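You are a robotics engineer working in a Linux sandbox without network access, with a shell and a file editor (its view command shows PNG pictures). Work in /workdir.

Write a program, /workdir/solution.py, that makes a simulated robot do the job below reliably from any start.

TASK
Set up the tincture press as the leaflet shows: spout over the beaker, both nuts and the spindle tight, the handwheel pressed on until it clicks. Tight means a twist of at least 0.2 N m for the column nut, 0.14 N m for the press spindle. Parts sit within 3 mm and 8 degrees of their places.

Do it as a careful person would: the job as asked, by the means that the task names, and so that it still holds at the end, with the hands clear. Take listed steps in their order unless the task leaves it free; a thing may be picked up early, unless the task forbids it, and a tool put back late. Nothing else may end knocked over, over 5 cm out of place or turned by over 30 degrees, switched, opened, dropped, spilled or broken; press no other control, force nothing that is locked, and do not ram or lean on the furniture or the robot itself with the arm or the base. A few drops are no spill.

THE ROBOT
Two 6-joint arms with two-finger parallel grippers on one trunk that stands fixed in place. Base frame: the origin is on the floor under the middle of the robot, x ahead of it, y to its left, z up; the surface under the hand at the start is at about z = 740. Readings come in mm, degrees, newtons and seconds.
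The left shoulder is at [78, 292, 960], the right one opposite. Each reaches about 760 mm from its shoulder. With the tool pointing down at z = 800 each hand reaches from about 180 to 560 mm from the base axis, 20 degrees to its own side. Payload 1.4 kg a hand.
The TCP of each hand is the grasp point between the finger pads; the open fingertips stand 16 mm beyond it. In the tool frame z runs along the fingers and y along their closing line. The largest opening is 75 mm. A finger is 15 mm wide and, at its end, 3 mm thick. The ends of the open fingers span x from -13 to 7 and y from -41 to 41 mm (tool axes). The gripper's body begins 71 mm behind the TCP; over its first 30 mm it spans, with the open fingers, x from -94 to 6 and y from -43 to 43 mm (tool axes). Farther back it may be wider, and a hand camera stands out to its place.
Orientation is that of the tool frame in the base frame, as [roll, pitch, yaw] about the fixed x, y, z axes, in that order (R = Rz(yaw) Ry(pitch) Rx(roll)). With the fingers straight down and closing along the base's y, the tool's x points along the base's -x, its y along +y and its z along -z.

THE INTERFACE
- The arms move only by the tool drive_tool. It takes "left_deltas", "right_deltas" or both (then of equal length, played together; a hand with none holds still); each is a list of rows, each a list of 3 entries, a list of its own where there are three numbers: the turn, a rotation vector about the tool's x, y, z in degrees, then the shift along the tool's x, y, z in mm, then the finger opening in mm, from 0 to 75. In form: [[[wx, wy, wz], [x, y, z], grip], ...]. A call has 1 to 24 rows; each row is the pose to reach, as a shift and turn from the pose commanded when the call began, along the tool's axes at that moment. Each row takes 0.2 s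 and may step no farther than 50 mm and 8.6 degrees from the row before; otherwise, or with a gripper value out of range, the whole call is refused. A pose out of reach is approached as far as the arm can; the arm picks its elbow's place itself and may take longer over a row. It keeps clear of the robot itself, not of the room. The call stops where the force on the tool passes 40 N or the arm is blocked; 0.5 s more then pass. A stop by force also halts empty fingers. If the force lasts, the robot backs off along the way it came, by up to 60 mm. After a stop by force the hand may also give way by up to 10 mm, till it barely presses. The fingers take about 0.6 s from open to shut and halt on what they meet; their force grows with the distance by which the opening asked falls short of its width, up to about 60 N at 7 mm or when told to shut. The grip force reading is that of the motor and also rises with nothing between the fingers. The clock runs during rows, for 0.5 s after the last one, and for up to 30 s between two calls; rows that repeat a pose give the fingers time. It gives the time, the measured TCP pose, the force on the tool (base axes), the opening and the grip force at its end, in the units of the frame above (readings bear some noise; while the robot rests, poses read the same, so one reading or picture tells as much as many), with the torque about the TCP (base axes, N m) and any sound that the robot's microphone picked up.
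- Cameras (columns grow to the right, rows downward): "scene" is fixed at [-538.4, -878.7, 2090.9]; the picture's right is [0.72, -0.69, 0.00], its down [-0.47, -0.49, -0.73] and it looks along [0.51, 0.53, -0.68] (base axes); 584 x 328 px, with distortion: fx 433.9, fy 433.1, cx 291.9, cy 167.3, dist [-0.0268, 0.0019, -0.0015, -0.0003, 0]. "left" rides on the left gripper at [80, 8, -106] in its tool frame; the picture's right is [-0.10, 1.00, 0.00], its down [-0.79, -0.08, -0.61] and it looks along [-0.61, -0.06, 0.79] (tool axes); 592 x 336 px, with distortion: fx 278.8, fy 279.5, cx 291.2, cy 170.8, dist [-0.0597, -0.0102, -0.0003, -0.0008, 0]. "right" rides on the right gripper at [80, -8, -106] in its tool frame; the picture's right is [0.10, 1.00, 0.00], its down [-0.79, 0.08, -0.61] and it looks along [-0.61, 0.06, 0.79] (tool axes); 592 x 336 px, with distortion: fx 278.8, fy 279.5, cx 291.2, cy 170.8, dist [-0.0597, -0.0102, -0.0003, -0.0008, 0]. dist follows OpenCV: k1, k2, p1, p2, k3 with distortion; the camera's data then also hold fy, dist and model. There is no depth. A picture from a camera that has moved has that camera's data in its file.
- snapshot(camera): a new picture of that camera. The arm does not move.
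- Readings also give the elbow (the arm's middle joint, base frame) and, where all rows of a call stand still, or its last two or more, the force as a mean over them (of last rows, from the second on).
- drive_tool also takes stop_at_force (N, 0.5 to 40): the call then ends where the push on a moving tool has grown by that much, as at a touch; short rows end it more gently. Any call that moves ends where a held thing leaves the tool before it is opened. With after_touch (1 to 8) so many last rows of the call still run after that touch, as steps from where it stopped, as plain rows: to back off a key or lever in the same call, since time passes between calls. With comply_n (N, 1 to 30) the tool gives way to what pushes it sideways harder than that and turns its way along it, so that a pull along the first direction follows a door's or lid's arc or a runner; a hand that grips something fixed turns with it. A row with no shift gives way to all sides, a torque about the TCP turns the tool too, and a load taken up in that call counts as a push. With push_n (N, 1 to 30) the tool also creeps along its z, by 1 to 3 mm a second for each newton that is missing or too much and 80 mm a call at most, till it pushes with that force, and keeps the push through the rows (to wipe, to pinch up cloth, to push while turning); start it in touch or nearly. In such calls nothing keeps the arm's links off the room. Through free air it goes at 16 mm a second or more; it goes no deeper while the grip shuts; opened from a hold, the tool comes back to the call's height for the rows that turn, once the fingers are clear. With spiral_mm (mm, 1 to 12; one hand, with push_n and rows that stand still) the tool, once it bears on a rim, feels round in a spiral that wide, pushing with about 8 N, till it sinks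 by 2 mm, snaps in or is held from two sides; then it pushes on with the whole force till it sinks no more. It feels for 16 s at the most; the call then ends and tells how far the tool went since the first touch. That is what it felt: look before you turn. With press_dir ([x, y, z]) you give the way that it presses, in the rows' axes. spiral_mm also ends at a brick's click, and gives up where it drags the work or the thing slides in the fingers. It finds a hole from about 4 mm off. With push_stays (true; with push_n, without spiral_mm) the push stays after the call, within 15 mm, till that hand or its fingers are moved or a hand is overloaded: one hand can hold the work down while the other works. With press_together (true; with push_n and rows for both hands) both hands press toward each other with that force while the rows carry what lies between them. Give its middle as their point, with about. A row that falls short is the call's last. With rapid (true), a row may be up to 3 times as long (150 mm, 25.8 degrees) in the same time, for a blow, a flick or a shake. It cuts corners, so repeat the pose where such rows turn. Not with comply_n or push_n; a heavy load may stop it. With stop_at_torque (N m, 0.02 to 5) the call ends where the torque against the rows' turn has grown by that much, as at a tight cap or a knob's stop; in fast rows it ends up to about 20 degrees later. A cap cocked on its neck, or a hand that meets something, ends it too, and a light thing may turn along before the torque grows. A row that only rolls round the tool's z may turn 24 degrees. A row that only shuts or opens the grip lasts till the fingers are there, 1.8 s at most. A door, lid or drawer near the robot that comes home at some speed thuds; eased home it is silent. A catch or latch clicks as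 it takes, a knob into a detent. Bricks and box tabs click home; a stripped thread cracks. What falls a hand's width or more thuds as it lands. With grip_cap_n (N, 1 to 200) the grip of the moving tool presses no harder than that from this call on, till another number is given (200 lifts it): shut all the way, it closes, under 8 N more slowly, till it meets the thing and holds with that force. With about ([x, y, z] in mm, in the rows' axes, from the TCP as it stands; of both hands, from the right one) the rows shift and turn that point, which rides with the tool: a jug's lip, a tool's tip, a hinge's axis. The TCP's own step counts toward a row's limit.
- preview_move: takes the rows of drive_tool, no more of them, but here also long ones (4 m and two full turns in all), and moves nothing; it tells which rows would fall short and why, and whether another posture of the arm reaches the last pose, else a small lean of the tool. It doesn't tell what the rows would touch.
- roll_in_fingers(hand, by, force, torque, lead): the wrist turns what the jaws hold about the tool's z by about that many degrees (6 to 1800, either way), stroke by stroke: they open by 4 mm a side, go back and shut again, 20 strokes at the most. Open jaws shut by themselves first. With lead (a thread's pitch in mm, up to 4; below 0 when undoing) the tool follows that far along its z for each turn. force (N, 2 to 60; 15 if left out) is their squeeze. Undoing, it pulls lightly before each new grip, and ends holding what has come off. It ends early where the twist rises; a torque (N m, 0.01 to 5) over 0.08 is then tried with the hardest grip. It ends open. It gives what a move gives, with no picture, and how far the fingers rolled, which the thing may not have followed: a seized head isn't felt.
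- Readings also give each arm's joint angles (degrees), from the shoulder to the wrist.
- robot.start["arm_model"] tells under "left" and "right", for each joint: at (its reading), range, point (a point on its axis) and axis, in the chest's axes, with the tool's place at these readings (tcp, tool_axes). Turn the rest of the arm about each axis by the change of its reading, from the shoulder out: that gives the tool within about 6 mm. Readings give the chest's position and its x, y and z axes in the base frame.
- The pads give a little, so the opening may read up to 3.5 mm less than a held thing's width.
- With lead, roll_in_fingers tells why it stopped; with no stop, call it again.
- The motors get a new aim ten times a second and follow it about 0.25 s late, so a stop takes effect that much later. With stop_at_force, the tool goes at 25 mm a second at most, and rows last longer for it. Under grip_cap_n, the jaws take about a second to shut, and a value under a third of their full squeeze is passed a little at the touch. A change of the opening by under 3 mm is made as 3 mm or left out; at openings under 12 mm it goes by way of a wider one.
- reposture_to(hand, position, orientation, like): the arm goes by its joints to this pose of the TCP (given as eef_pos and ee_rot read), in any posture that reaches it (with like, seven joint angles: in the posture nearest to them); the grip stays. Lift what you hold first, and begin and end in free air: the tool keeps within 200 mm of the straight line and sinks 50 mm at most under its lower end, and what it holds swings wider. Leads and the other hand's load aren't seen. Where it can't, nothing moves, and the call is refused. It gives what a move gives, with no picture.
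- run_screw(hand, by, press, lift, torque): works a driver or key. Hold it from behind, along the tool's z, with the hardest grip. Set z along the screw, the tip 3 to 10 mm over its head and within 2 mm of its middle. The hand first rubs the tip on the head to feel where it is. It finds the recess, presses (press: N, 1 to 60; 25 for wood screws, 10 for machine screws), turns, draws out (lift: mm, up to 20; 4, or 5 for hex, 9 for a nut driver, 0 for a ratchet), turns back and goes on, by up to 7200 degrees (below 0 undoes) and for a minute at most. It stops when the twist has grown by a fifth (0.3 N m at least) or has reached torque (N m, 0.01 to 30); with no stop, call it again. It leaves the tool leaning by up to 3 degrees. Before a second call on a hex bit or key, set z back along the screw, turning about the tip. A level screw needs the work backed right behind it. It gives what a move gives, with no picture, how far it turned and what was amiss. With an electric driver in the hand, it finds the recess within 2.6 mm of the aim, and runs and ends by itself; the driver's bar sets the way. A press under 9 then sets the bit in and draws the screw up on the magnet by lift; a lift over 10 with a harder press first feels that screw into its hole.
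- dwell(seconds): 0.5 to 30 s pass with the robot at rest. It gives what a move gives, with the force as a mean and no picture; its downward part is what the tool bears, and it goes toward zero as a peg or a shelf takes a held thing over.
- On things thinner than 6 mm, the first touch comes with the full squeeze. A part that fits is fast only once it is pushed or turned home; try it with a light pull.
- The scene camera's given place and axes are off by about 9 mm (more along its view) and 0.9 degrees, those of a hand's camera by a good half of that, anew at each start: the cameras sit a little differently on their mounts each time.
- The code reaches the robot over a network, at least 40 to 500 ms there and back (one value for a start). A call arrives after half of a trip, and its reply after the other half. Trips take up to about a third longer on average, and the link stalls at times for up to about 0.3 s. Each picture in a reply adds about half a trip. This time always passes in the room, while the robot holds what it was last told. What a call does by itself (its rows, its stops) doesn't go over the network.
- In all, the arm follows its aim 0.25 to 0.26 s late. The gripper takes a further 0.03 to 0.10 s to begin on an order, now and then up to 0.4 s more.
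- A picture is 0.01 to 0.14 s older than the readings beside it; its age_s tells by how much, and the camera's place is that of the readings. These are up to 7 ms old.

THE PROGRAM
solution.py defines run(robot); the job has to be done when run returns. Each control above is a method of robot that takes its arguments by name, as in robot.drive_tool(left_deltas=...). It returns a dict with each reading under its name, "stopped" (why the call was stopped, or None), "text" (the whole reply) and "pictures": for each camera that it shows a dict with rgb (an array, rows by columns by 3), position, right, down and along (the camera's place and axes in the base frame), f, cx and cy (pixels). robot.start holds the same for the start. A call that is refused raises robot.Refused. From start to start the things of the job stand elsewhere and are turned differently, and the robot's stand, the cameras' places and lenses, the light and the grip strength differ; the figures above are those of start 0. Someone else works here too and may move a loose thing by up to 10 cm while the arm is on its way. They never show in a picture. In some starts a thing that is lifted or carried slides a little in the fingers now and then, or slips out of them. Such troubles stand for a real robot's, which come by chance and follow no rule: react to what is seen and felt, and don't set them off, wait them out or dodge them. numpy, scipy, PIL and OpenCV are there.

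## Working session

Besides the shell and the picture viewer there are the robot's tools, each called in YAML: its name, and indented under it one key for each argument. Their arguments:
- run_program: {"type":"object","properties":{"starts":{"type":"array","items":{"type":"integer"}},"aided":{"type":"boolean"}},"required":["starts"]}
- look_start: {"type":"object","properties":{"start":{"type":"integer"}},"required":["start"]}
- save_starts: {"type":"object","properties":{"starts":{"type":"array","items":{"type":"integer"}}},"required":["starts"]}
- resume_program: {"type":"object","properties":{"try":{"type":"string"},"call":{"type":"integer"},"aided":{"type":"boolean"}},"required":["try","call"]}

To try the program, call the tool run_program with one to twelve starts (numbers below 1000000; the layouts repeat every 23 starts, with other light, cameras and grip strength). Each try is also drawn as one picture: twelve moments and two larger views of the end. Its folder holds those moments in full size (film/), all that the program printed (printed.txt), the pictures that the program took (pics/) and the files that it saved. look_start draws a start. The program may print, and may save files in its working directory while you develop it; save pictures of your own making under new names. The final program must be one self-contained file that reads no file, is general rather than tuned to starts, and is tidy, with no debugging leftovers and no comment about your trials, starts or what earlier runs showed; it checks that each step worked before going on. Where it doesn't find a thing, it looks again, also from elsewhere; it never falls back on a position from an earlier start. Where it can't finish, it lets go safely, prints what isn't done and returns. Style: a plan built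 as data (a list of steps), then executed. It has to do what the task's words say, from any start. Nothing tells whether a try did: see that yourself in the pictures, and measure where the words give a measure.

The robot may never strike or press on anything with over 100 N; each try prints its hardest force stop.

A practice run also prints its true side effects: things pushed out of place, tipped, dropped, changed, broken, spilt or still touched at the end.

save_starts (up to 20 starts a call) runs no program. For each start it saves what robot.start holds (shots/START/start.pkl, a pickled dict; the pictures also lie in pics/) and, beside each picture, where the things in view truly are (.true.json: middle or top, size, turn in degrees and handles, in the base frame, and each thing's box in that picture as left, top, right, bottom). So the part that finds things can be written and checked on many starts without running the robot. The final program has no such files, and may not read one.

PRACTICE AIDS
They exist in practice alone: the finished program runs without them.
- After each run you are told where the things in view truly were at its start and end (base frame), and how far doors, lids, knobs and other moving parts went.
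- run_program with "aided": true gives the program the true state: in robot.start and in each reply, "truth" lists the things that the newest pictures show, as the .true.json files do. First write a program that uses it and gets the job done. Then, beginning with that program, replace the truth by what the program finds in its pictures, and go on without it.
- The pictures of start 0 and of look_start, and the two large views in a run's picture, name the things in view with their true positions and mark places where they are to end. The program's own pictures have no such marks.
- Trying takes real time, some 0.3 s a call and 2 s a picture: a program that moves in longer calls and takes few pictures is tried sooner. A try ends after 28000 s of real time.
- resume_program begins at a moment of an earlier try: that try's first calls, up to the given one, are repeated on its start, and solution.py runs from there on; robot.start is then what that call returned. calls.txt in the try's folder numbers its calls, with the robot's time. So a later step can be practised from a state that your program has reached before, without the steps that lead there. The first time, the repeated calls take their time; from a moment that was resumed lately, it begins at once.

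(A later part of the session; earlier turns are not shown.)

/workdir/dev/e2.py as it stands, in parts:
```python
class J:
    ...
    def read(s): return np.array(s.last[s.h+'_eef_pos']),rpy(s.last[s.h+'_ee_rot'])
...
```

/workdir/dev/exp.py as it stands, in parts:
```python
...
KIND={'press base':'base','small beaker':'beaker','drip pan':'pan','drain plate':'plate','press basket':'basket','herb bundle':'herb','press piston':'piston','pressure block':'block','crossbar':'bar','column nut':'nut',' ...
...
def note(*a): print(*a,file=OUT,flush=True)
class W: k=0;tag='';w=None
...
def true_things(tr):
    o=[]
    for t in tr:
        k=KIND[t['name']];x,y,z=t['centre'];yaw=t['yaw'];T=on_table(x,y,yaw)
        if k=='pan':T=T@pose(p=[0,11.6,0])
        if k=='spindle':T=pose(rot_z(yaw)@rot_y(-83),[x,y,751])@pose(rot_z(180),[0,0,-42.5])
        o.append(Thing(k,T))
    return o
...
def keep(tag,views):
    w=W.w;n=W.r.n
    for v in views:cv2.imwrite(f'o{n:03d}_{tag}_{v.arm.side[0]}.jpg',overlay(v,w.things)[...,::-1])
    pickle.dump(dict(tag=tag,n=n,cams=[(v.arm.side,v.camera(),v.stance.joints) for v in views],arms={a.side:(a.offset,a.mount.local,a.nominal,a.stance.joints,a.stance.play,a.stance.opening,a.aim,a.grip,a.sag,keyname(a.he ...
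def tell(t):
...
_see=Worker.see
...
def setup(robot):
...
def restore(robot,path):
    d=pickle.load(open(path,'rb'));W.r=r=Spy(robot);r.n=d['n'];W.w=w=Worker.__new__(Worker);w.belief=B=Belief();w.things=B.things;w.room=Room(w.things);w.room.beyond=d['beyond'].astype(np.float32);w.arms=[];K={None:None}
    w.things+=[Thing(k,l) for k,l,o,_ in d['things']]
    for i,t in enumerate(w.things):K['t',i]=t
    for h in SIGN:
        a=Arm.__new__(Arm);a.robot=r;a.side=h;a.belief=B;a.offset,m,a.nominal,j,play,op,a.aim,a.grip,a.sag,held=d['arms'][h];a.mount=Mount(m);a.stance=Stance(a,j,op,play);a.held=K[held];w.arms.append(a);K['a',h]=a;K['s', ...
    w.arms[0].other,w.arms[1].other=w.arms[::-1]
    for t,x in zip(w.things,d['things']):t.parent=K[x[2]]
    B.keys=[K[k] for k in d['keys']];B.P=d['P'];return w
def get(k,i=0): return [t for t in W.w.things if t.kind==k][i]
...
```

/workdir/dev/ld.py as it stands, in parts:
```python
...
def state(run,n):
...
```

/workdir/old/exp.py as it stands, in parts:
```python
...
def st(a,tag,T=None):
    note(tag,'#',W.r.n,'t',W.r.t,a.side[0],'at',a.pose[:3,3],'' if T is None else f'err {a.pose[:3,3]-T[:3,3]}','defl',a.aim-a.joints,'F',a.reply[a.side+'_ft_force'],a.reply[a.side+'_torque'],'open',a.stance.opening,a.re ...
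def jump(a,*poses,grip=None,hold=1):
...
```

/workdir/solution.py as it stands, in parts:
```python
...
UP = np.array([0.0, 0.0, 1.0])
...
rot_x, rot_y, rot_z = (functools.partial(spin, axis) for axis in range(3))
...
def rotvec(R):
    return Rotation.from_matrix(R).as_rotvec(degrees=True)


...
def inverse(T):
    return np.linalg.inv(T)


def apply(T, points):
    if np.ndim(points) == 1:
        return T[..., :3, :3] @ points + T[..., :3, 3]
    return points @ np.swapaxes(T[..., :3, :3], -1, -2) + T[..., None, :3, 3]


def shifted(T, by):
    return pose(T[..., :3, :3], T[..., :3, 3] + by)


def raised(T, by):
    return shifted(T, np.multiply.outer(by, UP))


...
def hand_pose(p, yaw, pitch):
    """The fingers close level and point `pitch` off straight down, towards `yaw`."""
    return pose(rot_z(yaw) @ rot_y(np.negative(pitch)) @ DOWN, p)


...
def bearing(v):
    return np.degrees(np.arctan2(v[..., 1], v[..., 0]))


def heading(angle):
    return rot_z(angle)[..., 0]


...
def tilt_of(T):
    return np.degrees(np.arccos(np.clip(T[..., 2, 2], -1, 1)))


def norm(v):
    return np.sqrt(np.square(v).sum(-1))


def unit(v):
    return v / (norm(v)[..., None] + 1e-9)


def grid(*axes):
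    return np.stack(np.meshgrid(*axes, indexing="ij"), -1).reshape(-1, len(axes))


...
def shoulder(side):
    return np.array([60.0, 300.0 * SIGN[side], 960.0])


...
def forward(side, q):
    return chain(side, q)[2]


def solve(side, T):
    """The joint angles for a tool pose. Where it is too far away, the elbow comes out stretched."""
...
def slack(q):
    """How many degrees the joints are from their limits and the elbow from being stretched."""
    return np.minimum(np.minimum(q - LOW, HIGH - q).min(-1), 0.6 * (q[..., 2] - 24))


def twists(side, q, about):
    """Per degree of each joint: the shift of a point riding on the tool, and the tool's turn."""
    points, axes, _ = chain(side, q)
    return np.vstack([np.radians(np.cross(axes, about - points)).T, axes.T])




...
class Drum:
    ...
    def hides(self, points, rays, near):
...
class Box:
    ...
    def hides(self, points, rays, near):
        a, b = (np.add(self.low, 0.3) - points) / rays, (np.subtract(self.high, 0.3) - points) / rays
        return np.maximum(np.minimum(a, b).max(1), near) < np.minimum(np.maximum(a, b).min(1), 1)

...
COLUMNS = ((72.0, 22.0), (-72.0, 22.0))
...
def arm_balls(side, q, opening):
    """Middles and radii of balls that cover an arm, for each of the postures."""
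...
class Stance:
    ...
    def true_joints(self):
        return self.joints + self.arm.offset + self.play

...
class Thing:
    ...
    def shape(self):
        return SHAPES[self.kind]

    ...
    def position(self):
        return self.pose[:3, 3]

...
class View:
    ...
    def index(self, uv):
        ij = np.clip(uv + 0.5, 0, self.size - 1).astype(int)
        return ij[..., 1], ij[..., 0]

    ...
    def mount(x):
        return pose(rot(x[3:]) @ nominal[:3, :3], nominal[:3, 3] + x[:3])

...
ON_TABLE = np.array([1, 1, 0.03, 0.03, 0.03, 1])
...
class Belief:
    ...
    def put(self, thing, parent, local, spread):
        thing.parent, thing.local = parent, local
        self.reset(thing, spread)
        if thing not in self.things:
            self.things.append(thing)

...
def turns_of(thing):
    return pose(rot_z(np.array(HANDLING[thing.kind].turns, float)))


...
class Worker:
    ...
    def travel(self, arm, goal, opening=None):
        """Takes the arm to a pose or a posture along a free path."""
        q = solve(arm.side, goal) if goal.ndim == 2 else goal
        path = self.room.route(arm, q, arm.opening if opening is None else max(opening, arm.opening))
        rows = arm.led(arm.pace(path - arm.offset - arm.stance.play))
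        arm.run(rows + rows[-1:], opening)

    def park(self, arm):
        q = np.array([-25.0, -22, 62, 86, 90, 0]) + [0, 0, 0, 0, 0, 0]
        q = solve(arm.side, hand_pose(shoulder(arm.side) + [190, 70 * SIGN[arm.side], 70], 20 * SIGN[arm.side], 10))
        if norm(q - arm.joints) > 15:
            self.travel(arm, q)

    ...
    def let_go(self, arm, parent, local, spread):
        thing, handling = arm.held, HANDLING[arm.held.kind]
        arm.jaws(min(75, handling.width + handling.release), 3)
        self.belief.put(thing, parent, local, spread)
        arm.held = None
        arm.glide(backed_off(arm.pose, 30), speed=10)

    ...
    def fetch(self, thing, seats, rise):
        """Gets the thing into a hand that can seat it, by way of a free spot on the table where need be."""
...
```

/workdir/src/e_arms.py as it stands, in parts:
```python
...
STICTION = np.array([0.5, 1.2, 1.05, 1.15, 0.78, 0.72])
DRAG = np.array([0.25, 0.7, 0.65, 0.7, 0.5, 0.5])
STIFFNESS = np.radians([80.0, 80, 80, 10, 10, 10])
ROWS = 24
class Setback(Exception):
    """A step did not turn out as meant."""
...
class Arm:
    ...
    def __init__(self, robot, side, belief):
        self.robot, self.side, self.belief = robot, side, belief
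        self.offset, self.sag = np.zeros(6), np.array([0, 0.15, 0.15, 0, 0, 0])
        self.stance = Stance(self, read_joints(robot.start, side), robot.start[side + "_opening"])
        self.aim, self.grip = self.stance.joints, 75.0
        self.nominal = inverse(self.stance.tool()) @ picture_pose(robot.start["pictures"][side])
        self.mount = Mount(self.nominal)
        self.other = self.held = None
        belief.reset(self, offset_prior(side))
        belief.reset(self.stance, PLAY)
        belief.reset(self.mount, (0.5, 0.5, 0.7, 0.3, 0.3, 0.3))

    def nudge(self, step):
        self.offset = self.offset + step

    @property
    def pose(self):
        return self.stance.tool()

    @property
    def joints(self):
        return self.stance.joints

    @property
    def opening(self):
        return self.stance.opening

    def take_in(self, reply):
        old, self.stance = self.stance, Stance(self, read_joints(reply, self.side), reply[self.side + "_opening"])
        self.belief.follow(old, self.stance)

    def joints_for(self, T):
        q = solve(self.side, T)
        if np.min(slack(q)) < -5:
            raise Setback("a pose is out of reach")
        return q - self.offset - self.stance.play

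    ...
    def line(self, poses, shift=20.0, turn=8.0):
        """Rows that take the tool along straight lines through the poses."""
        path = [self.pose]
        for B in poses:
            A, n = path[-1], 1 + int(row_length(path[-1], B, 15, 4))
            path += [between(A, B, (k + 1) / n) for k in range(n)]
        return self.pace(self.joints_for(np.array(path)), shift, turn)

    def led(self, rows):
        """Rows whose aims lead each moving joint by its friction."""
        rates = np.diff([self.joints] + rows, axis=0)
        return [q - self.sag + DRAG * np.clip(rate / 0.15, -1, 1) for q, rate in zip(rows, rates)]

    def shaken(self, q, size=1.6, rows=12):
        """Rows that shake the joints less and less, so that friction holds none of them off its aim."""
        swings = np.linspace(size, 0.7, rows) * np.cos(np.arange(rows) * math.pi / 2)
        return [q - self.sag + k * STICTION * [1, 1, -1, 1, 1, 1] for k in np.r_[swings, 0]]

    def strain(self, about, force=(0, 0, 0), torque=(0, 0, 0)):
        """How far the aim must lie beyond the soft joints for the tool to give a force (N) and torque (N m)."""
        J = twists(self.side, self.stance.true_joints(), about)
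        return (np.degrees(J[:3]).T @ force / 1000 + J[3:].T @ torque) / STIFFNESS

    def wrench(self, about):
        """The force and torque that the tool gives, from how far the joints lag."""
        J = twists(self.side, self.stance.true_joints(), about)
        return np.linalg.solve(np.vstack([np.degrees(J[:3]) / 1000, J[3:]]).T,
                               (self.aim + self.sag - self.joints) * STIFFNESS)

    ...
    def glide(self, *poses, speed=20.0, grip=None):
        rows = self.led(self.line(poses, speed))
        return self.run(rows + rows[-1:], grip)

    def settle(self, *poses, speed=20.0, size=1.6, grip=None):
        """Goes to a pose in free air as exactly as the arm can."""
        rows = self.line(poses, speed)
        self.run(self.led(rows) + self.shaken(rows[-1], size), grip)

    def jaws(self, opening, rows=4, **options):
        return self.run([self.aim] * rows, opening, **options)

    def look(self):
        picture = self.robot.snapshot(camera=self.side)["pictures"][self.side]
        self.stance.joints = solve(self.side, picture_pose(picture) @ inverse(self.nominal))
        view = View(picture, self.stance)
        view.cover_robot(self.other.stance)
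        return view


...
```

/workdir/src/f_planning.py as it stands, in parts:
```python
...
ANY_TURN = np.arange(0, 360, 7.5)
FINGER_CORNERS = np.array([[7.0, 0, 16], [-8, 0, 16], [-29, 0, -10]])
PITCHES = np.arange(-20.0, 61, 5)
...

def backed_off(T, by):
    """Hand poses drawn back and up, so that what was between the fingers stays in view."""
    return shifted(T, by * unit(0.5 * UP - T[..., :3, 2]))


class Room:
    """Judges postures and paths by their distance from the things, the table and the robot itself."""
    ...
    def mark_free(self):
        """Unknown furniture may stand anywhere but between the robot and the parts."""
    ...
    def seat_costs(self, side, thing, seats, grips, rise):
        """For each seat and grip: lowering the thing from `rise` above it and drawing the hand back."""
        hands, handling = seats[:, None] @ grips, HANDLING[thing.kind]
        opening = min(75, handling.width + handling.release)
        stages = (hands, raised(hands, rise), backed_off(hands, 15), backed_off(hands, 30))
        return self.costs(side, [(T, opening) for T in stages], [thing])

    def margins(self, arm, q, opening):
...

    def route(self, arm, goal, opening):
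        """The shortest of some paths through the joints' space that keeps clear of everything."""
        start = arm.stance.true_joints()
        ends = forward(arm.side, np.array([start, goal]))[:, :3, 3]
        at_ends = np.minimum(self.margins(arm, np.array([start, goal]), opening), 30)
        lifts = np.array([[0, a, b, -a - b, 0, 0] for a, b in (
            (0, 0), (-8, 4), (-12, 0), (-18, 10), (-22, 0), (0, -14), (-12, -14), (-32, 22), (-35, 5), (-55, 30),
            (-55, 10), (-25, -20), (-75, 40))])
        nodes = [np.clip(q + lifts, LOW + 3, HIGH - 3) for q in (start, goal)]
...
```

View /workdir/tmp/a.png

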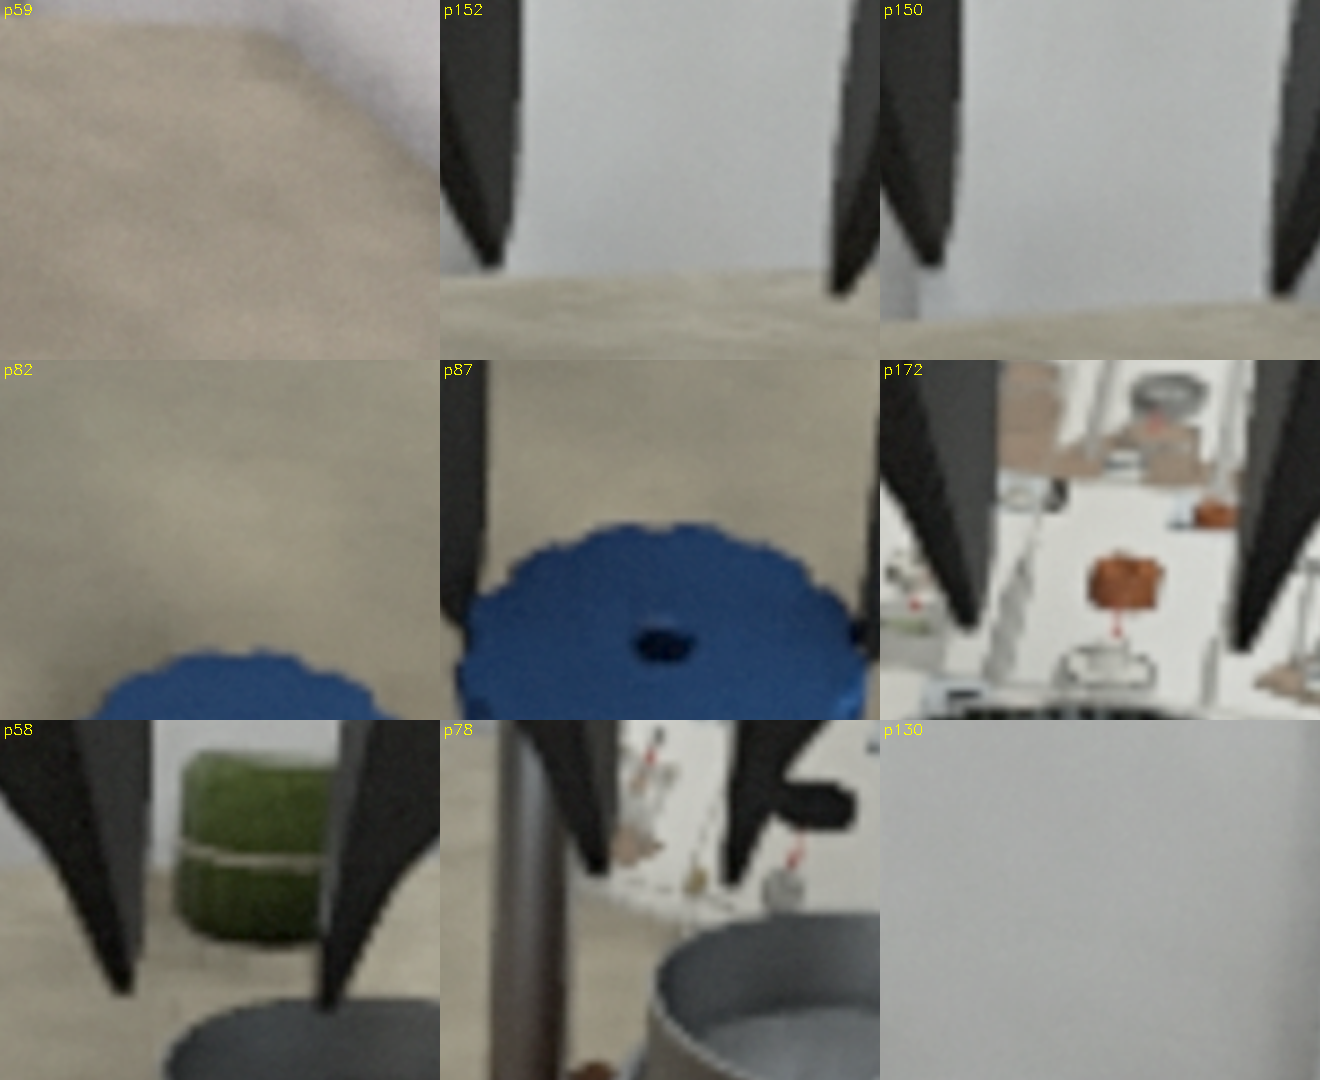

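```bash
cd /workdir; cp -r src old/src_$(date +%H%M); python - <<'E'
import re
p='src/e_arms.py';s=open(p).read()
s=s.replace("self.offset, self.sag = np.zeros(6), np.array([0, 0.15, 0.15, 0, 0, 0])","self.offset, self.droop = np.zeros(6), np.zeros(6)")
s=s.replace("STIFFNESS = np","SAG = np.array([0, 0.15, 0.15, 0, 0, 0])\nSTIFFNESS = np")
s=s.replace('''    def take_in(self''','''    @property
    def sag(self):
        """How far the joints rest beyond their aims, under the arm's weight and its load's."""
        load = 0 if self.held is None else self.strain(self.held.middle, -UP * HANDLING[self.held.kind].weight)
        return SAG + self.droop + load

    @property
    def friction(self):
        """The shoulder's friction grows with the reach."""
        reach = norm(self.pose[:2, 3] - shoulder(self.side)[:2])
        return np.array([1, 0.55 + reach / 900, 1, 1, 1, 1])

    def take_in(self''')
s=s.replace('''        return [q - self.sag + DRAG * np.clip(rate / 0.15, -1, 1) for q, rate in zip(rows, rates)]''','''        return list(rows - self.sag + DRAG * self.friction * np.clip(rates / 0.15, -1, 1))''')
s=s.replace('''        return [q - self.sag + k * STICTION * [1, 1, -1, 1, 1, 1] for k in np.r_[swings, 0]]''','''        return list(q - self.sag + np.outer(np.r_[swings, 0], STICTION * self.friction * [1, 1, -1, 1, 1, 1]))''')
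s=s.replace('''        self.run(self.led(rows) + self.shaken(rows[-1], size), grip)
''','''        self.run(self.led(rows) + self.shaken(rows[-1], size), grip)
        return self.joints - rows[-1]
''')
open(p,'w').write(s)

p='src/f_planning.py';s=open(p).read()
a=s.index('FINGER_CORNERS =');b=s.index('def backed_off')
s=s[:a]+'''PAD = np.array([[7.0, 0, -10], [7, 0, 16], [-8, 0, 16], [-29, 0, -10]])
PITCHES = np.arange(-20.0, 61, 5)


def pinch(tip_height, rise, pitches=PITCHES, at=(0.0, 0.0), yaw=0.0):
    """Hand poses with the tips at a height and the pads' middle, `rise` higher, on a vertical line."""
    hands = hand_pose(np.zeros(3), 0, pitches)
    rim = apply(hands, np.vstack([np.linspace(a, b, 60) for a, b in zip(PAD, np.roll(PAD, 1, 0))]))
    lowest = rim[..., 2].min(1)
    across = np.ma.masked_where(np.abs(rim[..., 2] - lowest[:, None] - rise) > 0.5, rim[..., 0])
    places = np.c_[-(across.min(1) + across.max(1)).data / 2, 0 * lowest, tip_height - lowest]
    return pose(rot_z(yaw), [*at, 0]) @ shifted(hands, places)


@dataclass
class Handling:
    """How a kind of part is held: hand poses in its frame, and the turns that leave it looking the same."""
    grips: np.ndarray
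    width: float
    force: float = 30.0
    weight: float = 0.4
    turns: tuple = tuple(ANY_TURN)
    gap: float = 20.0
    release: float = 10.0
    resting: np.ndarray = field(default_factory=pose)


HANDLING = {
    "beaker": Handling(pinch(18, 8), 40, force=12),
    "pan": Handling(np.vstack([pinch(7, 7, PITCHES[::2], 37.3 * heading(a)[:2], a + way)
                               for a in range(-45, 226, 15) for way in (90, -90)]), 1.5, turns=(0,), gap=22, release=13),
    "plate": Handling(pinch(2.5, 4), 53, gap=18, release=5),
    "basket": Handling(pinch(45, 8), 58, force=20, gap=17),
    "herb": Handling(pinch(32, 6), 48, force=6, weight=0.2),
    "piston": Handling(pinch(15, 6), 21.6),
    "block": Handling(pinch(6, 8), 44),
    "bar": Handling(np.vstack([pinch(3, 7, at=(x, 0)) for x in (0, 22, -22, 40, -40)]), 30, force=60, weight=1.0,
                    turns=(0, 180)),
    "nut": Handling(pinch(3, 6), 28, force=60, weight=0.3),
    "spindle": Handling(shifted(hand_pose(np.zeros(3), 0, np.arange(30.0, 121, 5)) @ pose(p=[2, 0, -8]), 65.5 * UP), 26,
                        force=60, weight=0.9, resting=pose(rot_y(-83), [0, 0, 6.5]) @ pose(rot_z(180))),
    "wheel": Handling(pinch(4, 7), 58, force=60, gap=17),
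}


'''+s[b:]
s=s.replace('''    def route(self''','''    def vantage(self, arm, points):
        """A posture from which the arm's camera sees the points, from another side than the other hand's does."""
        target, other = points.mean(0), arm.other
        azimuth, elevation, distance, aside, below = grid(np.arange(0, 360, 15.0), [10, 22, 36], [230, 280, 350, 450],
                                                          [-22, 0, 22], [0, 14]).T
        eyes = target + distance[:, None] * (rot_z(azimuth) @ rot_y(-elevation))[..., 0]
        hands = hand_pose(np.zeros(3), azimuth + 180 + aside, 52 - elevation - below)
        q = solve(arm.side, shifted(hands, eyes - apply(hands, arm.mount.local[:3, 3])))
        across = np.abs(heading(azimuth - bearing(apply(other.pose, other.mount.local[:3, 3]) - target))[:, 1])
        costs = distance / 250 / (0.3 + across) + elevation / 150 + np.exp(-slack(q) / 6) + norm(q - arm.joints) / 600
        order = [k for k in np.argsort(costs) if slack(q[k]) > 5][:240]
        balls, radii = arm_balls(other.side, other.stance.true_joints(), other.opening)
        best = (np.inf, None)
        for k in order:
            if costs[k] < best[0] and self.margins(arm, q[k][None], 75)[0] > 15:
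                rays = unit(eyes[k] - points)[:, None]
                to_balls = balls - points[:, None]
                along = np.clip((to_balls * rays).sum(-1), 0, distance[k])
                hidden = (norm(to_balls - along[..., None] * rays) < 0.8 * radii + 3).any(1)
                for thing in self.things:
                    to_local = inverse(thing.pose)
                    hidden |= thing.shape.hides(apply(to_local, eyes[k]), apply(to_local, points + 16 * rays[:, 0]))
                best = min(best, (costs[k] + 3 * hidden.mean(), k))
        return None if best[1] is None else q[best[1]]

    def route(self''')
open(p,'w').write(s)
E
sed -i 's/a.aim,a.grip,a.sag,keyname/a.aim,a.grip,a.droop,keyname/; s/a.aim,a.grip,a.sag,held=/a.aim,a.grip,a.droop,held=/' dev/exp.py dev/ld.py
cat > dev/x5.py <<'E'
def rel(t,seat):
    D=inverse(seat)@t.pose;return D[:3,3],rotvec(D[:3,:3])
def tr(t):
    c=sorted([x for x in W.r.last if KIND[x['name']]==t.kind],key=lambda x:norm(x['centre']-t.middle))
    return (c[0]['centre'][2],c[0]['yaw'],c[0]['tilt']) if c else None
def fmt(t,seat):
    p,r=rel(t,seat);return f'rel {p} {r[:2]} s{t.support:.2f} {tr(t)}'
def quiet(self,arms,*wanted,**k):
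    r=_see(self,arms,*wanted,**k);keep(W.tag or 'see',self.views);return r
def watch(w,arm,pts):
    o=arm.other;q=w.room.vantage(o,pts)
    if q is None:note('no vantage');return [arm]
    w.travel(o,q,75);return [arm,o]
def marks(base,seat,entry,xs=(0,)):
    return apply(base.pose@seat,grid(xs,[0],entry+np.array([-12,-4,4,12,20.])))
def enter(w,arm,t,seat,entry,near,xs=(0,),sink=3,F=4):
    base=get('base');S=lambda:base.pose@seat;goal=lambda h:raised(S(),h)@inverse(t.local)
    w.travel(arm,goal(entry+14));eyes=watch(w,arm,marks(base,seat,entry,xs));look=lambda:quiet(w,eyes,base,*near,t)
    look();note(' #',W.r.n,'hover',fmt(t,S()),'pitch',round(180-tilt_of(arm.pose)))
    for trial in range(4):
        for k in range(4):
            e=arm.settle(goal(entry+5),speed=8);look();p,r=rel(t,S());err=max(norm((apply(t.pose,np.array([x,0,0.]))-apply(S(),np.array([x,0,0.])))[:2]) for x in xs)
            note(' #',W.r.n,'settle',e.round(2).tolist(),fmt(t,S()))
            if p[2]>entry+2:arm.droop=arm.droop+.5*e
            if err<1.1+.2*k:break
        J=twists(arm.side,arm.stance.true_joints(),t.position);d=(p[2]-entry+4)/-J[2,1];q=arm.aim.copy();q[1]=arm.joints[1]+d-arm.sag[1]+STICTION[1]*arm.friction[1]+.3
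        arm.run(list(np.linspace(arm.aim,q,6)[1:])+[q]);look();note(' #',W.r.n,'touch',fmt(t,S()),'lag',(arm.aim+arm.sag-arm.joints))
        for f in (F,):
            q=arm.joints_for(goal(entry-sink))+arm.strain(t.position,(0,0,-f));arm.run(list(np.linspace(arm.aim,q,3)[1:])+arm.shaken(q,1.3));look();note(' #',W.r.n,'press',f,fmt(t,S()),'lag',(arm.aim+arm.sag-arm.joints))
        if rel(t,S())[0][2]<entry-sink+1.5 or t.kind in('nut','wheel'):return eyes
        arm.glide(goal(entry+7),speed=8)
    raise Setback('not in')
def sweeps(w,arm,t,T,grips,opening):
    ang=np.arange(0,360,7.5);H=(T@pose(rot_z(ang)))[:,None]@grips;c=w.room.costs(arm.side,[(H,opening)],[t]);best=None
    for g in range(len(grips)):
        ok=c[:,g]<min(c.min()+3,8)
        for i in range(48):
            n=0
            while n<19 and ok[(i+n)%48]:n+=1
            if n:
                sc=n-np.mean([c[(i+j)%48,g] for j in range(n)])
                if best is None or sc>best[0]:best=(sc,g,i*7.5,(i+n-1)*7.5)
    return best[1:]
def stroke(arm,t,T,grip,a,b,F,turn=7):
    rows=arm.line([T@pose(rot_z(x))@grip for x in np.linspace(a,b,13)[1:]],shift=35,turn=turn);axis=T[:3,3]+grip[2,3]*UP
    J=[twists(arm.side,q+arm.offset,axis) for q in rows]
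    rows=[q+np.degrees(j[:3]).T@(0,0,-F)/1000/STIFFNESS for q,j in zip(arm.led(rows),J)];return rows+rows[-1:]
def screw(w,arm,t,seat,entry,near,limit,force):
    base=get('base');h=HANDLING[t.kind];grip=inverse(t.local);z=rel(t,base.pose@seat)[0][2];S=lambda:base.pose@raised(seat,z)
    hi=rel(t,base.pose@seat)[1][2];_,lo,top=sweeps(w,arm,t,S(),grip[None],h.width+12);lo=hi-min((hi-lo)%360,150);total=0;tight=0;pitch=None
    w.park(arm.other)
    for k in range(limit):
        arm.run(stroke(arm,t,S(),grip,hi,lo,4 if k<3 else 1.5));axis=S()[:3,3]+grip[2,3]*UP
        lag=rotvec(arm.pose[:3,:3]@(S()@pose(rot_z(lo))@grip)[:3,:3].T)[2];wr=arm.wrench(axis);tq=W.r.rep[arm.side+'_torque'];total+=hi-lo;zh=(arm.pose@inverse(grip))[2,3]-(base.pose@seat)[2,3]
        if k==0:quiet(w,[arm],base,*near,t);note(' #',W.r.n,'first',fmt(t,base.pose@seat))
        arm.run([arm.joints-arm.sag]*4,[0,0,h.width+12,h.width+12]);w.belief.put(t,base,raised(seat,zh if k==0 else z),(.3,.3,2,1,1,1));arm.held=None
        a=lo
        if k==0:
            grips=pinch(3,6,np.arange(0,91,10.)) if t.kind=='nut' else pinch(59,7,np.arange(0,91,10.));old=grip
            g,lo,hi=sweeps(w,arm,t,raised(S(),-6 if t.kind=='nut' else -20),grips,h.width+12);grip=grips[g];note('   regrip pitch',g*10,lo,hi)
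            arm.glide(backed_off(arm.pose,30),speed=10);w.travel(arm,backed_off(S()@pose(rot_z(hi))@grip,30));quiet(w,[arm],base,*near,t);arm.glide(S()@pose(rot_z(hi))@grip,speed=10)
        else:arm.run(stroke(arm,t,S(),grip,lo,hi,0,8))
        quiet(w,[arm],base,*near,t);z=rel(t,base.pose@seat)[0][2]
        note(f' #{W.r.n} stroke {k} total {total:.0f} lag {lag:.1f} Tz {wr[5]:.2f} {tq[2]} F',wr[:3],f'zh {zh:.1f}',fmt(t,base.pose@seat));tight+=lag>2.2 and k>0
        if z>entry+3 or tr(t) and tr(t)[2]>12:raise Setback('off')
        if k<2 or tight>1:arm.settle(S()@pose(rot_z(hi))@grip)
        if tight>1:break
        arm.jaws(0,3,grip_cap_n=force)
    return grip,S(),hi
def wind(w,arm,t,S,torques):
    arm.jaws(0,4,grip_cap_n=60);axis=S[:3,3]+[0,0,arm.pose[2,3]-S[2,3]]
    for tq in torques:
        for rep in range(2):
            y0=arm.pose;q=arm.joints+arm.strain(axis,torque=(0,0,-tq));arm.run(list(np.linspace(arm.aim,q-arm.sag,3)[1:])+arm.shaken(q,1.2,6))
            note(' #',W.r.n,'wind',tq,'turned',rotvec(arm.pose[:3,:3]@y0[:3,:3].T),'Tz',arm.wrench(axis)[5].round(2),W.r.rep[arm.side+'_torque'])
    quiet(w,[arm],t);note('   ',tr(t))
    arm.run([arm.joints-arm.sag]*3);arm.jaws(HANDLING[t.kind].width+12,3);arm.glide(backed_off(arm.pose,30),speed=10)
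def do_bar(w,bush):
    base=get('base');t=get('bar');W.tag='bar';seat=pose(p=(0,22,178.5));h=HANDLING['bar']
    if bush:h.grips=np.vstack([pinch(17.6,2.2,PITCHES[2::2],yaw=a) for a in range(30,151,15)]);h.width=27
    arm=w.fetch(t,base.pose@seat@turns_of(t),36);note('  in hand',t.local[:3,3],'open',arm.opening,tr(t))
    if abs(arm.opening-h.width)>4:raise Setback('empty')
    c=w.room.seat_costs(arm.side,t,base.pose@seat@turns_of(t),inverse(t.local)[None],36)[:,0];seat=seat@turns_of(t)[c.argmin()]
    eyes=enter(w,arm,t,seat,26.5,[],(-72,72),6)
    for k in range(3):
        z=rel(t,base.pose@seat)[0][2]
        rows=arm.line([base.pose@seat@inverse(t.local)],4);s=arm.strain(t.position,(0,0,-3-2*k));arm.run([q+s for q in arm.led(rows)]+arm.shaken(rows[-1]+s,1.3));quiet(w,eyes,base,t);note(' #',W.r.n,'down',fmt(t,base.pose@seat))
        if rel(t,base.pose@seat)[0][2]<1.5:break
    arm.run([arm.joints-arm.sag]*2);w.let_go(arm,base,inverse(base.pose)@t.pose,(2,2,2,2,2,2));quiet(w,eyes,base,t);note(' #',W.r.n,'placed',fmt(t,base.pose@seat))
    if rel(t,base.pose@seat)[0][2]>2:raise Setback('bar high')
def do_thread(w,t,p,entry,n,torques):
    base=get('base');W.tag=t.kind;seat=pose(p=p);arm=w.fetch(t,base.pose@seat@turns_of(t),entry+14);note('  in hand',t.local[:3,3],'open',arm.opening)
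    _,lo,hi=sweeps(w,arm,t,base.pose@raised(seat,entry),inverse(t.local)[None],HANDLING[t.kind].width+12);note('  sweep',lo,hi)
    enter(w,arm,t,seat@pose(rot_z(hi-7)),entry,[get('bar')]);grip,S,hi=screw(w,arm,t,seat,entry,[get('bar')],n,20);wind(w,arm,t,S,torques)
def do_wheel(w):
    base=get('base');t=get('wheel');W.tag='wheel';sp=get('spindle');seat=pose(p=(0,22,(inverse(base.pose)@sp.pose)[2,3]+73));seats=base.pose@seat@turns_of(t)
    arm=w.fetch(t,seats,26);c=w.room.seat_costs(arm.side,t,seats,inverse(t.local)[None],26)[:,0];seat=seat@turns_of(t)[c.argmin()]
    eyes=enter(w,arm,t,seat,12,[get('bar'),sp]);goal=lambda:raised(base.pose@seat,max(0,rel(t,base.pose@seat)[0][2]-2))@inverse(t.local)
    for f in (7,11,15,20,25,30):
        q=arm.joints_for(goal())+arm.strain(t.position,(0,0,-f));txt=arm.run(list(np.linspace(arm.aim,q,6)[1:])+arm.shaken(q,1.2,6));quiet(w,eyes,base,t);note(' #',W.r.n,'press',f,fmt(t,base.pose@seat),W.r.rep[arm.side+'_ft_force'])
        if 'click' in txt:break
    q=arm.joints-arm.sag;arm.run(list(np.linspace(arm.aim,q,6)[1:])+[q]);w.let_go(arm,base,inverse(base.pose)@t.pose,(2,2,2,2,2,2));quiet(w,eyes,base,t);note(' #',W.r.n,'placed',fmt(t,base.pose@seat))
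def refind(w):
    for t in w.things:
        if t.parent is None:
            c=[x for x in true_things(W.r.last) if x.kind==t.kind]
            if c and t.kind!='nut' and norm(c[0].middle-t.middle)>12:note('moved',t.kind);w.belief.put(t,None,c[0].local,2*ON_TABLE)
E
cat > dev/x5a.py <<'E'
@guard
def run(robot):
    w=setup(robot);base=get('base');bush=base.position[0]>520 or abs(base.position[1]+225)<25
    note('bush',bush)
    for k in range(2):
        try:do_bar(w,bush);break
        except Setback as e:
            if 'not where' not in str(e) or k:raise
            refind(w)
    nuts=sorted([x for x in w.things if x.kind=='nut'],key=lambda x:x.position[0])
    cols=sorted(COLUMNS,key=lambda c:apply(base.pose,np.r_[c,0])[0])
    do_thread(w,nuts[0],(*cols[0],196.3),8.7,22,(.3,.45,.6,.8,1.1))
    do_thread(w,get('spindle'),(0,22,170),30.5,36,(.25,.4))
    do_wheel(w)
E
cat > mk.sh <<'E'
cat src/[a-y]_*.py dev/exp.py $(for f in "$@"; do echo dev/$f.py; done) > solution.py; python -m py_compile solution.py
E
sh mk.sh x5 x5a; cat > tmp/t4.py <<'E'
import sys;sys.path.insert(0,'dev')
from ld import *
B,V=state('013_start21',27);room=Room(B.things);room.mark_free();a=B.arms['right'];base=B.get('base')
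t0=time.time();q=room.vantage(a.other,apply(base.pose@pose(p=(0,22,178.5)),grid((-72,72),[0],26+np.array([-12,-4,4,12,20.]))));T=forward('left',q);print(time.time()-t0,q,apply(T,a.other.mount.local[:3,3]),180-tilt_of(T),B.get('bar').position,a.pose[:3,3])
print(pinch(17.6,2.2,np.array([0,20,45,60.]))[:,:3,3],pinch(3,6,np.array([0,20,45,60.,90]))[:,:3,3])
E
python tmp/t4.py
```

```text
0.22300362586975098 [ 11.03  40.26  60.31  45.63  63.42 -33.76] [512.71 251.25 988.44] 41.99999999999997 [563.2   33.5  944.84] [518.77  35.93 963.73]
[[-1.57  0.   33.6 ]
 [-2.15  0.   35.03]
 [-6.47  0.   33.86]
 [-8.83  0.   31.66]] [[-2.99  0.   19.  ]
 [-5.    0.   20.43]
 [-6.48  0.   19.26]
 [-6.67  0.   17.06]
 [-3.    0.   10.  ]]
```

```bash
cd /workdir; python - <<'E'
p='src/f_planning.py';s=open(p).read()
s=s.replace('''shifted(hand_pose(np.zeros(3), 0, np.arange(30.0, 121, 5)) @ pose(p=[2, 0, -8]), 65.5 * UP), 26,
                        force=60,''','''np.vstack([hand_pose(65.5 * UP, yaw, way * np.arange(30.0, 141, 7.5)) @ pose(p=[2, 0, -8])
                                   for yaw, way in ((0, 1), (180, -1))]), 26,
                        force=60,''')
open(p,'w').write(s)
E
sh mk.sh x5 x5a
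```

```text
(no output)
```

run_program:
  starts: [7,21,6,13,0,12]
  aided: true

```text
start 7: the program ran to its end; ended at 133 s after 73 calls; force stops 0; side effects: none; picture: runs/014_start7/film.png
truly, at the start (base frame, mm): press base middle [431.0, -457.0, 842.0], turned 43.0 degrees; small beaker middle [407.0, -268.0, 760.0], turned 124.0 degrees; drip pan middle [694.0, -313.0, 751.0], turned -39.0 degrees; drain plate middle [764.0, -200.0, 745.0], turned 55.0 degrees; press basket middle [637.0, -213.0, 775.0], turned 130.0 degrees; herb bundle middle [534.0, -302.0, 764.0], turned -48.0 degrees; press piston middle [450.0, -91.0, 755.0], turned -17.0 degrees; pressure block middle [554.0, -194.0, 752.0], turned 45.0 degrees; crossbar middle [240.0, -749.0, 751.0], turned 40.0 degrees; column nut middle [491.0, -582.0, 747.0], turned 86.0 degrees; column nut middle [285.0, -526.0, 747.0], turned -108.0 degrees; press spindle middle [425.0, -632.0, 751.0], turned -136.0 degrees; handwheel middle [259.0, -362.0, 749.0], turned -36.0 degrees; screw rest middle [168.0, -663.0, 757.0], turned -135.0 degrees
truly, at the end (base frame, mm): press base middle [431.0, -457.0, 842.0], turned 43.0 degrees; small beaker middle [407.0, -268.0, 760.0], turned 124.0 degrees; drip pan middle [694.0, -313.0, 751.0], turned -39.0 degrees; drain plate middle [764.0, -200.0, 745.0], turned 55.0 degrees; press basket middle [637.0, -213.0, 775.0], turned 130.0 degrees; herb bundle middle [534.0, -302.0, 764.0], turned -48.0 degrees; press piston middle [450.0, -91.0, 755.0], turned -17.0 degrees; pressure block middle [554.0, -194.0, 752.0], turned 45.0 degrees; crossbar middle [415.0, -440.0, 940.0], turned -137.0 degrees; column nut middle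 [491.0, -582.0, 747.0], turned 86.0 degrees; column nut middle [285.0, -526.0, 747.0], turned -108.0 degrees; press spindle middle [425.0, -632.0, 751.0], turned -136.0 degrees; handwheel middle [259.0, -362.0, 749.0], turned -36.0 degrees; leaflet middle [617.0, -675.0, 873.0], turned -141.0 degrees; screw rest middle [168.0, -663.0, 757.0], turned -135.0 degrees
EXC

start 21: the program ran to its end; ended at 487 s after 216 calls; force stops 0; side effects: none; picture: runs/014_start21/film.png
truly, at the start (base frame, mm): press base middle [569.0, 10.0, 842.0], turned -5.0 degrees; small beaker middle [644.0, -133.0, 760.0], turned -131.0 degrees; drip pan middle [588.0, 197.0, 751.0], turned 36.0 degrees; drain plate middle [439.0, 476.0, 745.0], turned -140.0 degrees; press basket middle [528.0, 359.0, 775.0], turned -113.0 degrees; herb bundle middle [668.0, 312.0, 764.0], turned 97.0 degrees; press piston middle [464.0, 193.0, 755.0], turned 1.0 degrees; pressure block middle [482.0, 264.0, 752.0], turned -83.0 degrees; crossbar middle [478.0, -182.0, 751.0], turned 62.0 degrees; column nut middle [385.0, -109.0, 747.0], turned 3.0 degrees; column nut middle [624.0, -372.0, 747.0], turned 93.0 degrees; press spindle middle [614.0, -264.0, 751.0], turned -51.0 degrees; handwheel middle [436.0, -469.0, 749.0], turned 97.0 degrees; screw rest middle [538.0, -350.0, 757.0], turned -90.0 degrees; cleaning cloth middle [533.0, -742.0, 921.0], its own corners [[463.0, -664.0, 913.0], [459.0, -674.0, 919.0], [444.0, -682.0, 922.0], [468.0, -663.0, 929.0]], 27% lying open
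truly, at the end (base frame, mm): press base middle [569.0, 10.0, 842.0], turned -5.0 degrees; small beaker middle [644.0, -133.0, 760.0], turned -131.0 degrees; drip pan middle [588.0, 197.0, 751.0], turned 36.0 degrees; drain plate middle [439.0, 476.0, 745.0], turned -140.0 degrees; press basket middle [528.0, 359.0, 775.0], turned -113.0 degrees; herb bundle middle [668.0, 312.0, 764.0], turned 97.0 degrees; press piston middle [464.0, 193.0, 755.0], turned 1.0 degrees; pressure block middle [482.0, 264.0, 752.0], turned -83.0 degrees; crossbar middle [571.0, 31.0, 929.0], turned 175.0 degrees; column nut middle [593.0, 191.0, 750.0], turned -30.0 degrees; column nut middle [624.0, -372.0, 747.0], turned 93.0 degrees; press spindle middle [614.0, -264.0, 751.0], turned -51.0 degrees; handwheel middle [436.0, -469.0, 749.0], turned 97.0 degrees; screw rest middle [538.0, -350.0, 757.0], turned -90.0 degrees; leaflet middle [830.0, -3.0, 873.0], turned -84.0 degrees
EXC

start 6: the program ran to its end; ended at 39 s after 26 calls; force stops 0; side effects: tp screw on the floor; picture: runs/014_start6/film.png
truly, at the start (base frame, mm): press base middle [456.0, -224.0, 842.0], turned -92.0 degrees; small beaker middle [319.0, -277.0, 760.0], turned 102.0 degrees; drip pan middle [288.0, -17.0, 751.0], turned -2.0 degrees; drain plate middle [390.0, -24.0, 745.0], turned 71.0 degrees; press basket middle [311.0, -125.0, 775.0], turned -125.0 degrees; herb bundle middle [431.0, 301.0, 764.0], turned -116.0 degrees; press piston middle [484.0, 94.0, 755.0], turned 105.0 degrees; pressure block middle [230.0, -182.0, 752.0], turned 180.0 degrees; crossbar middle [643.0, -544.0, 751.0], turned 157.0 degrees; column nut middle [589.0, -201.0, 747.0],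 turned -50.0 degrees; column nut middle [581.0, -285.0, 747.0], turned 37.0 degrees; press spindle middle [288.0, -357.0, 751.0], turned -139.0 degrees; handwheel middle [334.0, -458.0, 749.0], turned 54.0 degrees; screw rest middle [438.0, -550.0, 757.0], turned -90.0 degrees
truly, at the end (base frame, mm): 
EXC

start 13: the program ran to its end; ended at 288 s after 139 calls; force stops 0; side effects: tp base is still touched; picture: runs/014_start13/film.png
truly, at the start (base frame, mm): press base middle [411.0, -191.0, 842.0], turned 167.0 degrees; small beaker middle [244.0, -167.0, 760.0], turned -49.0 degrees; drip pan middle [279.0, 30.0, 751.0], turned 14.0 degrees; drain plate middle [361.0, 210.0, 745.0], turned 10.0 degrees; press basket middle [475.0, 147.0, 775.0], turned 142.0 degrees; herb bundle middle [579.0, 172.0, 764.0], turned 86.0 degrees; press piston middle [632.0, 88.0, 755.0], turned -73.0 degrees; pressure block middle [573.0, -78.0, 752.0], turned 72.0 degrees; crossbar middle [471.0, -354.0, 751.0], turned 178.0 degrees; column nut middle [581.0, -210.0, 747.0], turned 166.0 degrees; column nut middle [248.0, -410.0, 747.0], turned 1.0 degrees; press spindle middle [313.0, -334.0, 751.0], turned -22.0 degrees; handwheel middle [316.0, -566.0, 749.0], turned -92.0 degrees; screw rest middle [438.0, -550.0, 757.0], turned -90.0 degrees
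truly, at the end (base frame, mm): press base middle [410.0, -191.0, 842.0], turned 167.0 degrees; small beaker middle [244.0, -167.0, 760.0], turned -49.0 degrees; drip pan middle [279.0, 30.0, 751.0], turned 14.0 degrees; drain plate middle [361.0, 210.0, 745.0], turned 10.0 degrees; press basket middle [475.0, 147.0, 775.0], turned 142.0 degrees; herb bundle middle [579.0, 172.0, 764.0], turned 86.0 degrees; press piston middle [632.0, 88.0, 755.0], turned -73.0 degrees; pressure block middle [573.0, -78.0, 752.0], turned 72.0 degrees; crossbar middle [405.0, -213.0, 929.0], turned 167.0 degrees; column nut middle [581.0, -210.0, 747.0], turned 166.0 degrees; column nut middle [236.0, -305.0, 747.0], turned -150.0 degrees; press spindle middle [313.0, -334.0, 751.0], turned -22.0 degrees; handwheel middle [316.0, -566.0, 749.0], turned -92.0 degrees; screw rest middle [438.0, -550.0, 757.0], turned -90.0 degrees; leaflet middle [766.0, -229.0, 873.0], turned -93.0 degrees
EXC

start 0: the program ran to its end; ended at 116 s after 102 calls; force stops 0; side effects: tp bar is still touched; picture: runs/014_start0/film.png
truly, at the start (base frame, mm): press base middle [457.0, 246.0, 842.0], turned 73.0 degrees; small beaker middle [417.0, -218.0, 760.0], turned -19.0 degrees; drip pan middle [329.0, 490.0, 751.0], turned 174.0 degrees; drain plate middle [221.0, 49.0, 745.0], turned 31.0 degrees; press basket middle [230.0, 414.0, 775.0], turned 6.0 degrees; herb bundle middle [205.0, 248.0, 764.0], turned 132.0 degrees; press piston middle [289.0, 238.0, 755.0], turned 96.0 degrees; pressure block middle [449.0, 415.0, 752.0], turned 32.0 degrees; crossbar middle [377.0, -53.0, 751.0], turned 107.0 degrees; column nut middle [459.0, -140.0, 747.0],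 turned -107.0 degrees; column nut middle [492.0, -78.0, 747.0], turned 166.0 degrees; press spindle middle [499.0, -317.0, 751.0], turned -51.0 degrees; handwheel middle [542.0, -163.0, 749.0], turned -32.0 degrees; screw rest middle [388.0, -300.0, 757.0], turned -90.0 degrees; cleaning cloth middle [383.0, -692.0, 921.0], its own corners [[313.0, -614.0, 913.0], [309.0, -624.0, 919.0], [294.0, -632.0, 922.0], [318.0, -613.0, 929.0]], 27% lying open; watering can middle [628.0, -700.0, 1061.0], turned 0.0 degrees
truly, at the end (base frame, mm): press base middle [457.0, 246.0, 842.0], turned 73.0 degrees; small beaker middle [417.0, -218.0, 760.0], turned -19.0 degrees; drip pan middle [329.0, 490.0, 751.0], turned 174.0 degrees; drain plate middle [221.0, 49.0, 745.0], turned 31.0 degrees; press basket middle [230.0, 414.0, 775.0], turned 6.0 degrees; herb bundle middle [205.0, 248.0, 764.0], turned 132.0 degrees; press piston middle [289.0, 238.0, 755.0], turned 96.0 degrees; pressure block middle [449.0, 415.0, 752.0], turned 32.0 degrees; crossbar middle [436.0, 253.0, 977.0], turned -107.0 degrees; column nut middle [459.0, -140.0, 747.0], turned -107.0 degrees; column nut middle [492.0, -78.0, 747.0], turned 166.0 degrees; press spindle middle [499.0, -317.0, 751.0], turned -51.0 degrees; handwheel middle [542.0, -163.0, 749.0], turned -32.0 degrees; leaflet middle [698.0, -18.0, 873.0], turned -90.0 degrees
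EXC

start 12: the program ran to its end; ended at 35 s after 26 calls; force stops 0; side effects: none; picture: runs/014_start12/film.png
truly, at the start (base frame, mm): press base middle [573.0, -32.0, 842.0], turned 88.0 degrees; small beaker middle [352.0, -413.0, 760.0], turned -69.0 degrees; drip pan middle [389.0, -9.0, 751.0], turned -117.0 degrees; drain plate middle [397.0, 118.0, 745.0], turned 15.0 degrees; press basket middle [377.0, 353.0, 775.0], turned -174.0 degrees; herb bundle middle [481.0, 128.0, 764.0], turned -10.0 degrees; press piston middle [677.0, 216.0, 755.0], turned 4.0 degrees; pressure block middle [495.0, 344.0, 752.0], turned 3.0 degrees; crossbar middle [607.0, -290.0, 751.0], turned -89.0 degrees; column nut middle [427.0, -479.0, 747.0], turned -91.0 degrees; column nut middle [538.0, -239.0, 747.0], turned -46.0 degrees; press spindle middle [378.0, -121.0, 751.0], turned 170.0 degrees; handwheel middle [409.0, -223.0, 749.0], turned 25.0 degrees; screw rest middle [488.0, -400.0, 757.0], turned -90.0 degrees
truly, at the end (base frame, mm): press base middle [573.0, -32.0, 842.0], turned 88.0 degrees; small beaker middle [352.0, -413.0, 760.0], turned -69.0 degrees; drip pan middle [389.0, -9.0, 751.0], turned -117.0 degrees; drain plate middle [397.0, 118.0, 745.0], turned 15.0 degrees; press basket middle [377.0, 353.0, 775.0], turned -174.0 degrees; herb bundle middle [481.0, 128.0, 764.0], turned -10.0 degrees; press piston middle [677.0, 216.0, 755.0], turned 4.0 degrees; pressure block middle [495.0, 344.0, 752.0], turned 3.0 degrees; crossbar middle [697.0, -2.0, 755.0], turned -105.0 degrees; column nut middle [427.0, -479.0, 747.0], turned -91.0 degrees; column nut middle [538.0, -239.0, 747.0], turned -46.0 degrees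; press spindle middle [378.0, -121.0, 751.0], turned 170.0 degrees; handwheel middle [409.0, -223.0, 749.0], turned 25.0 degrees; leaflet middle [828.0, -88.0, 873.0], turned -88.0 degrees
EXC
```

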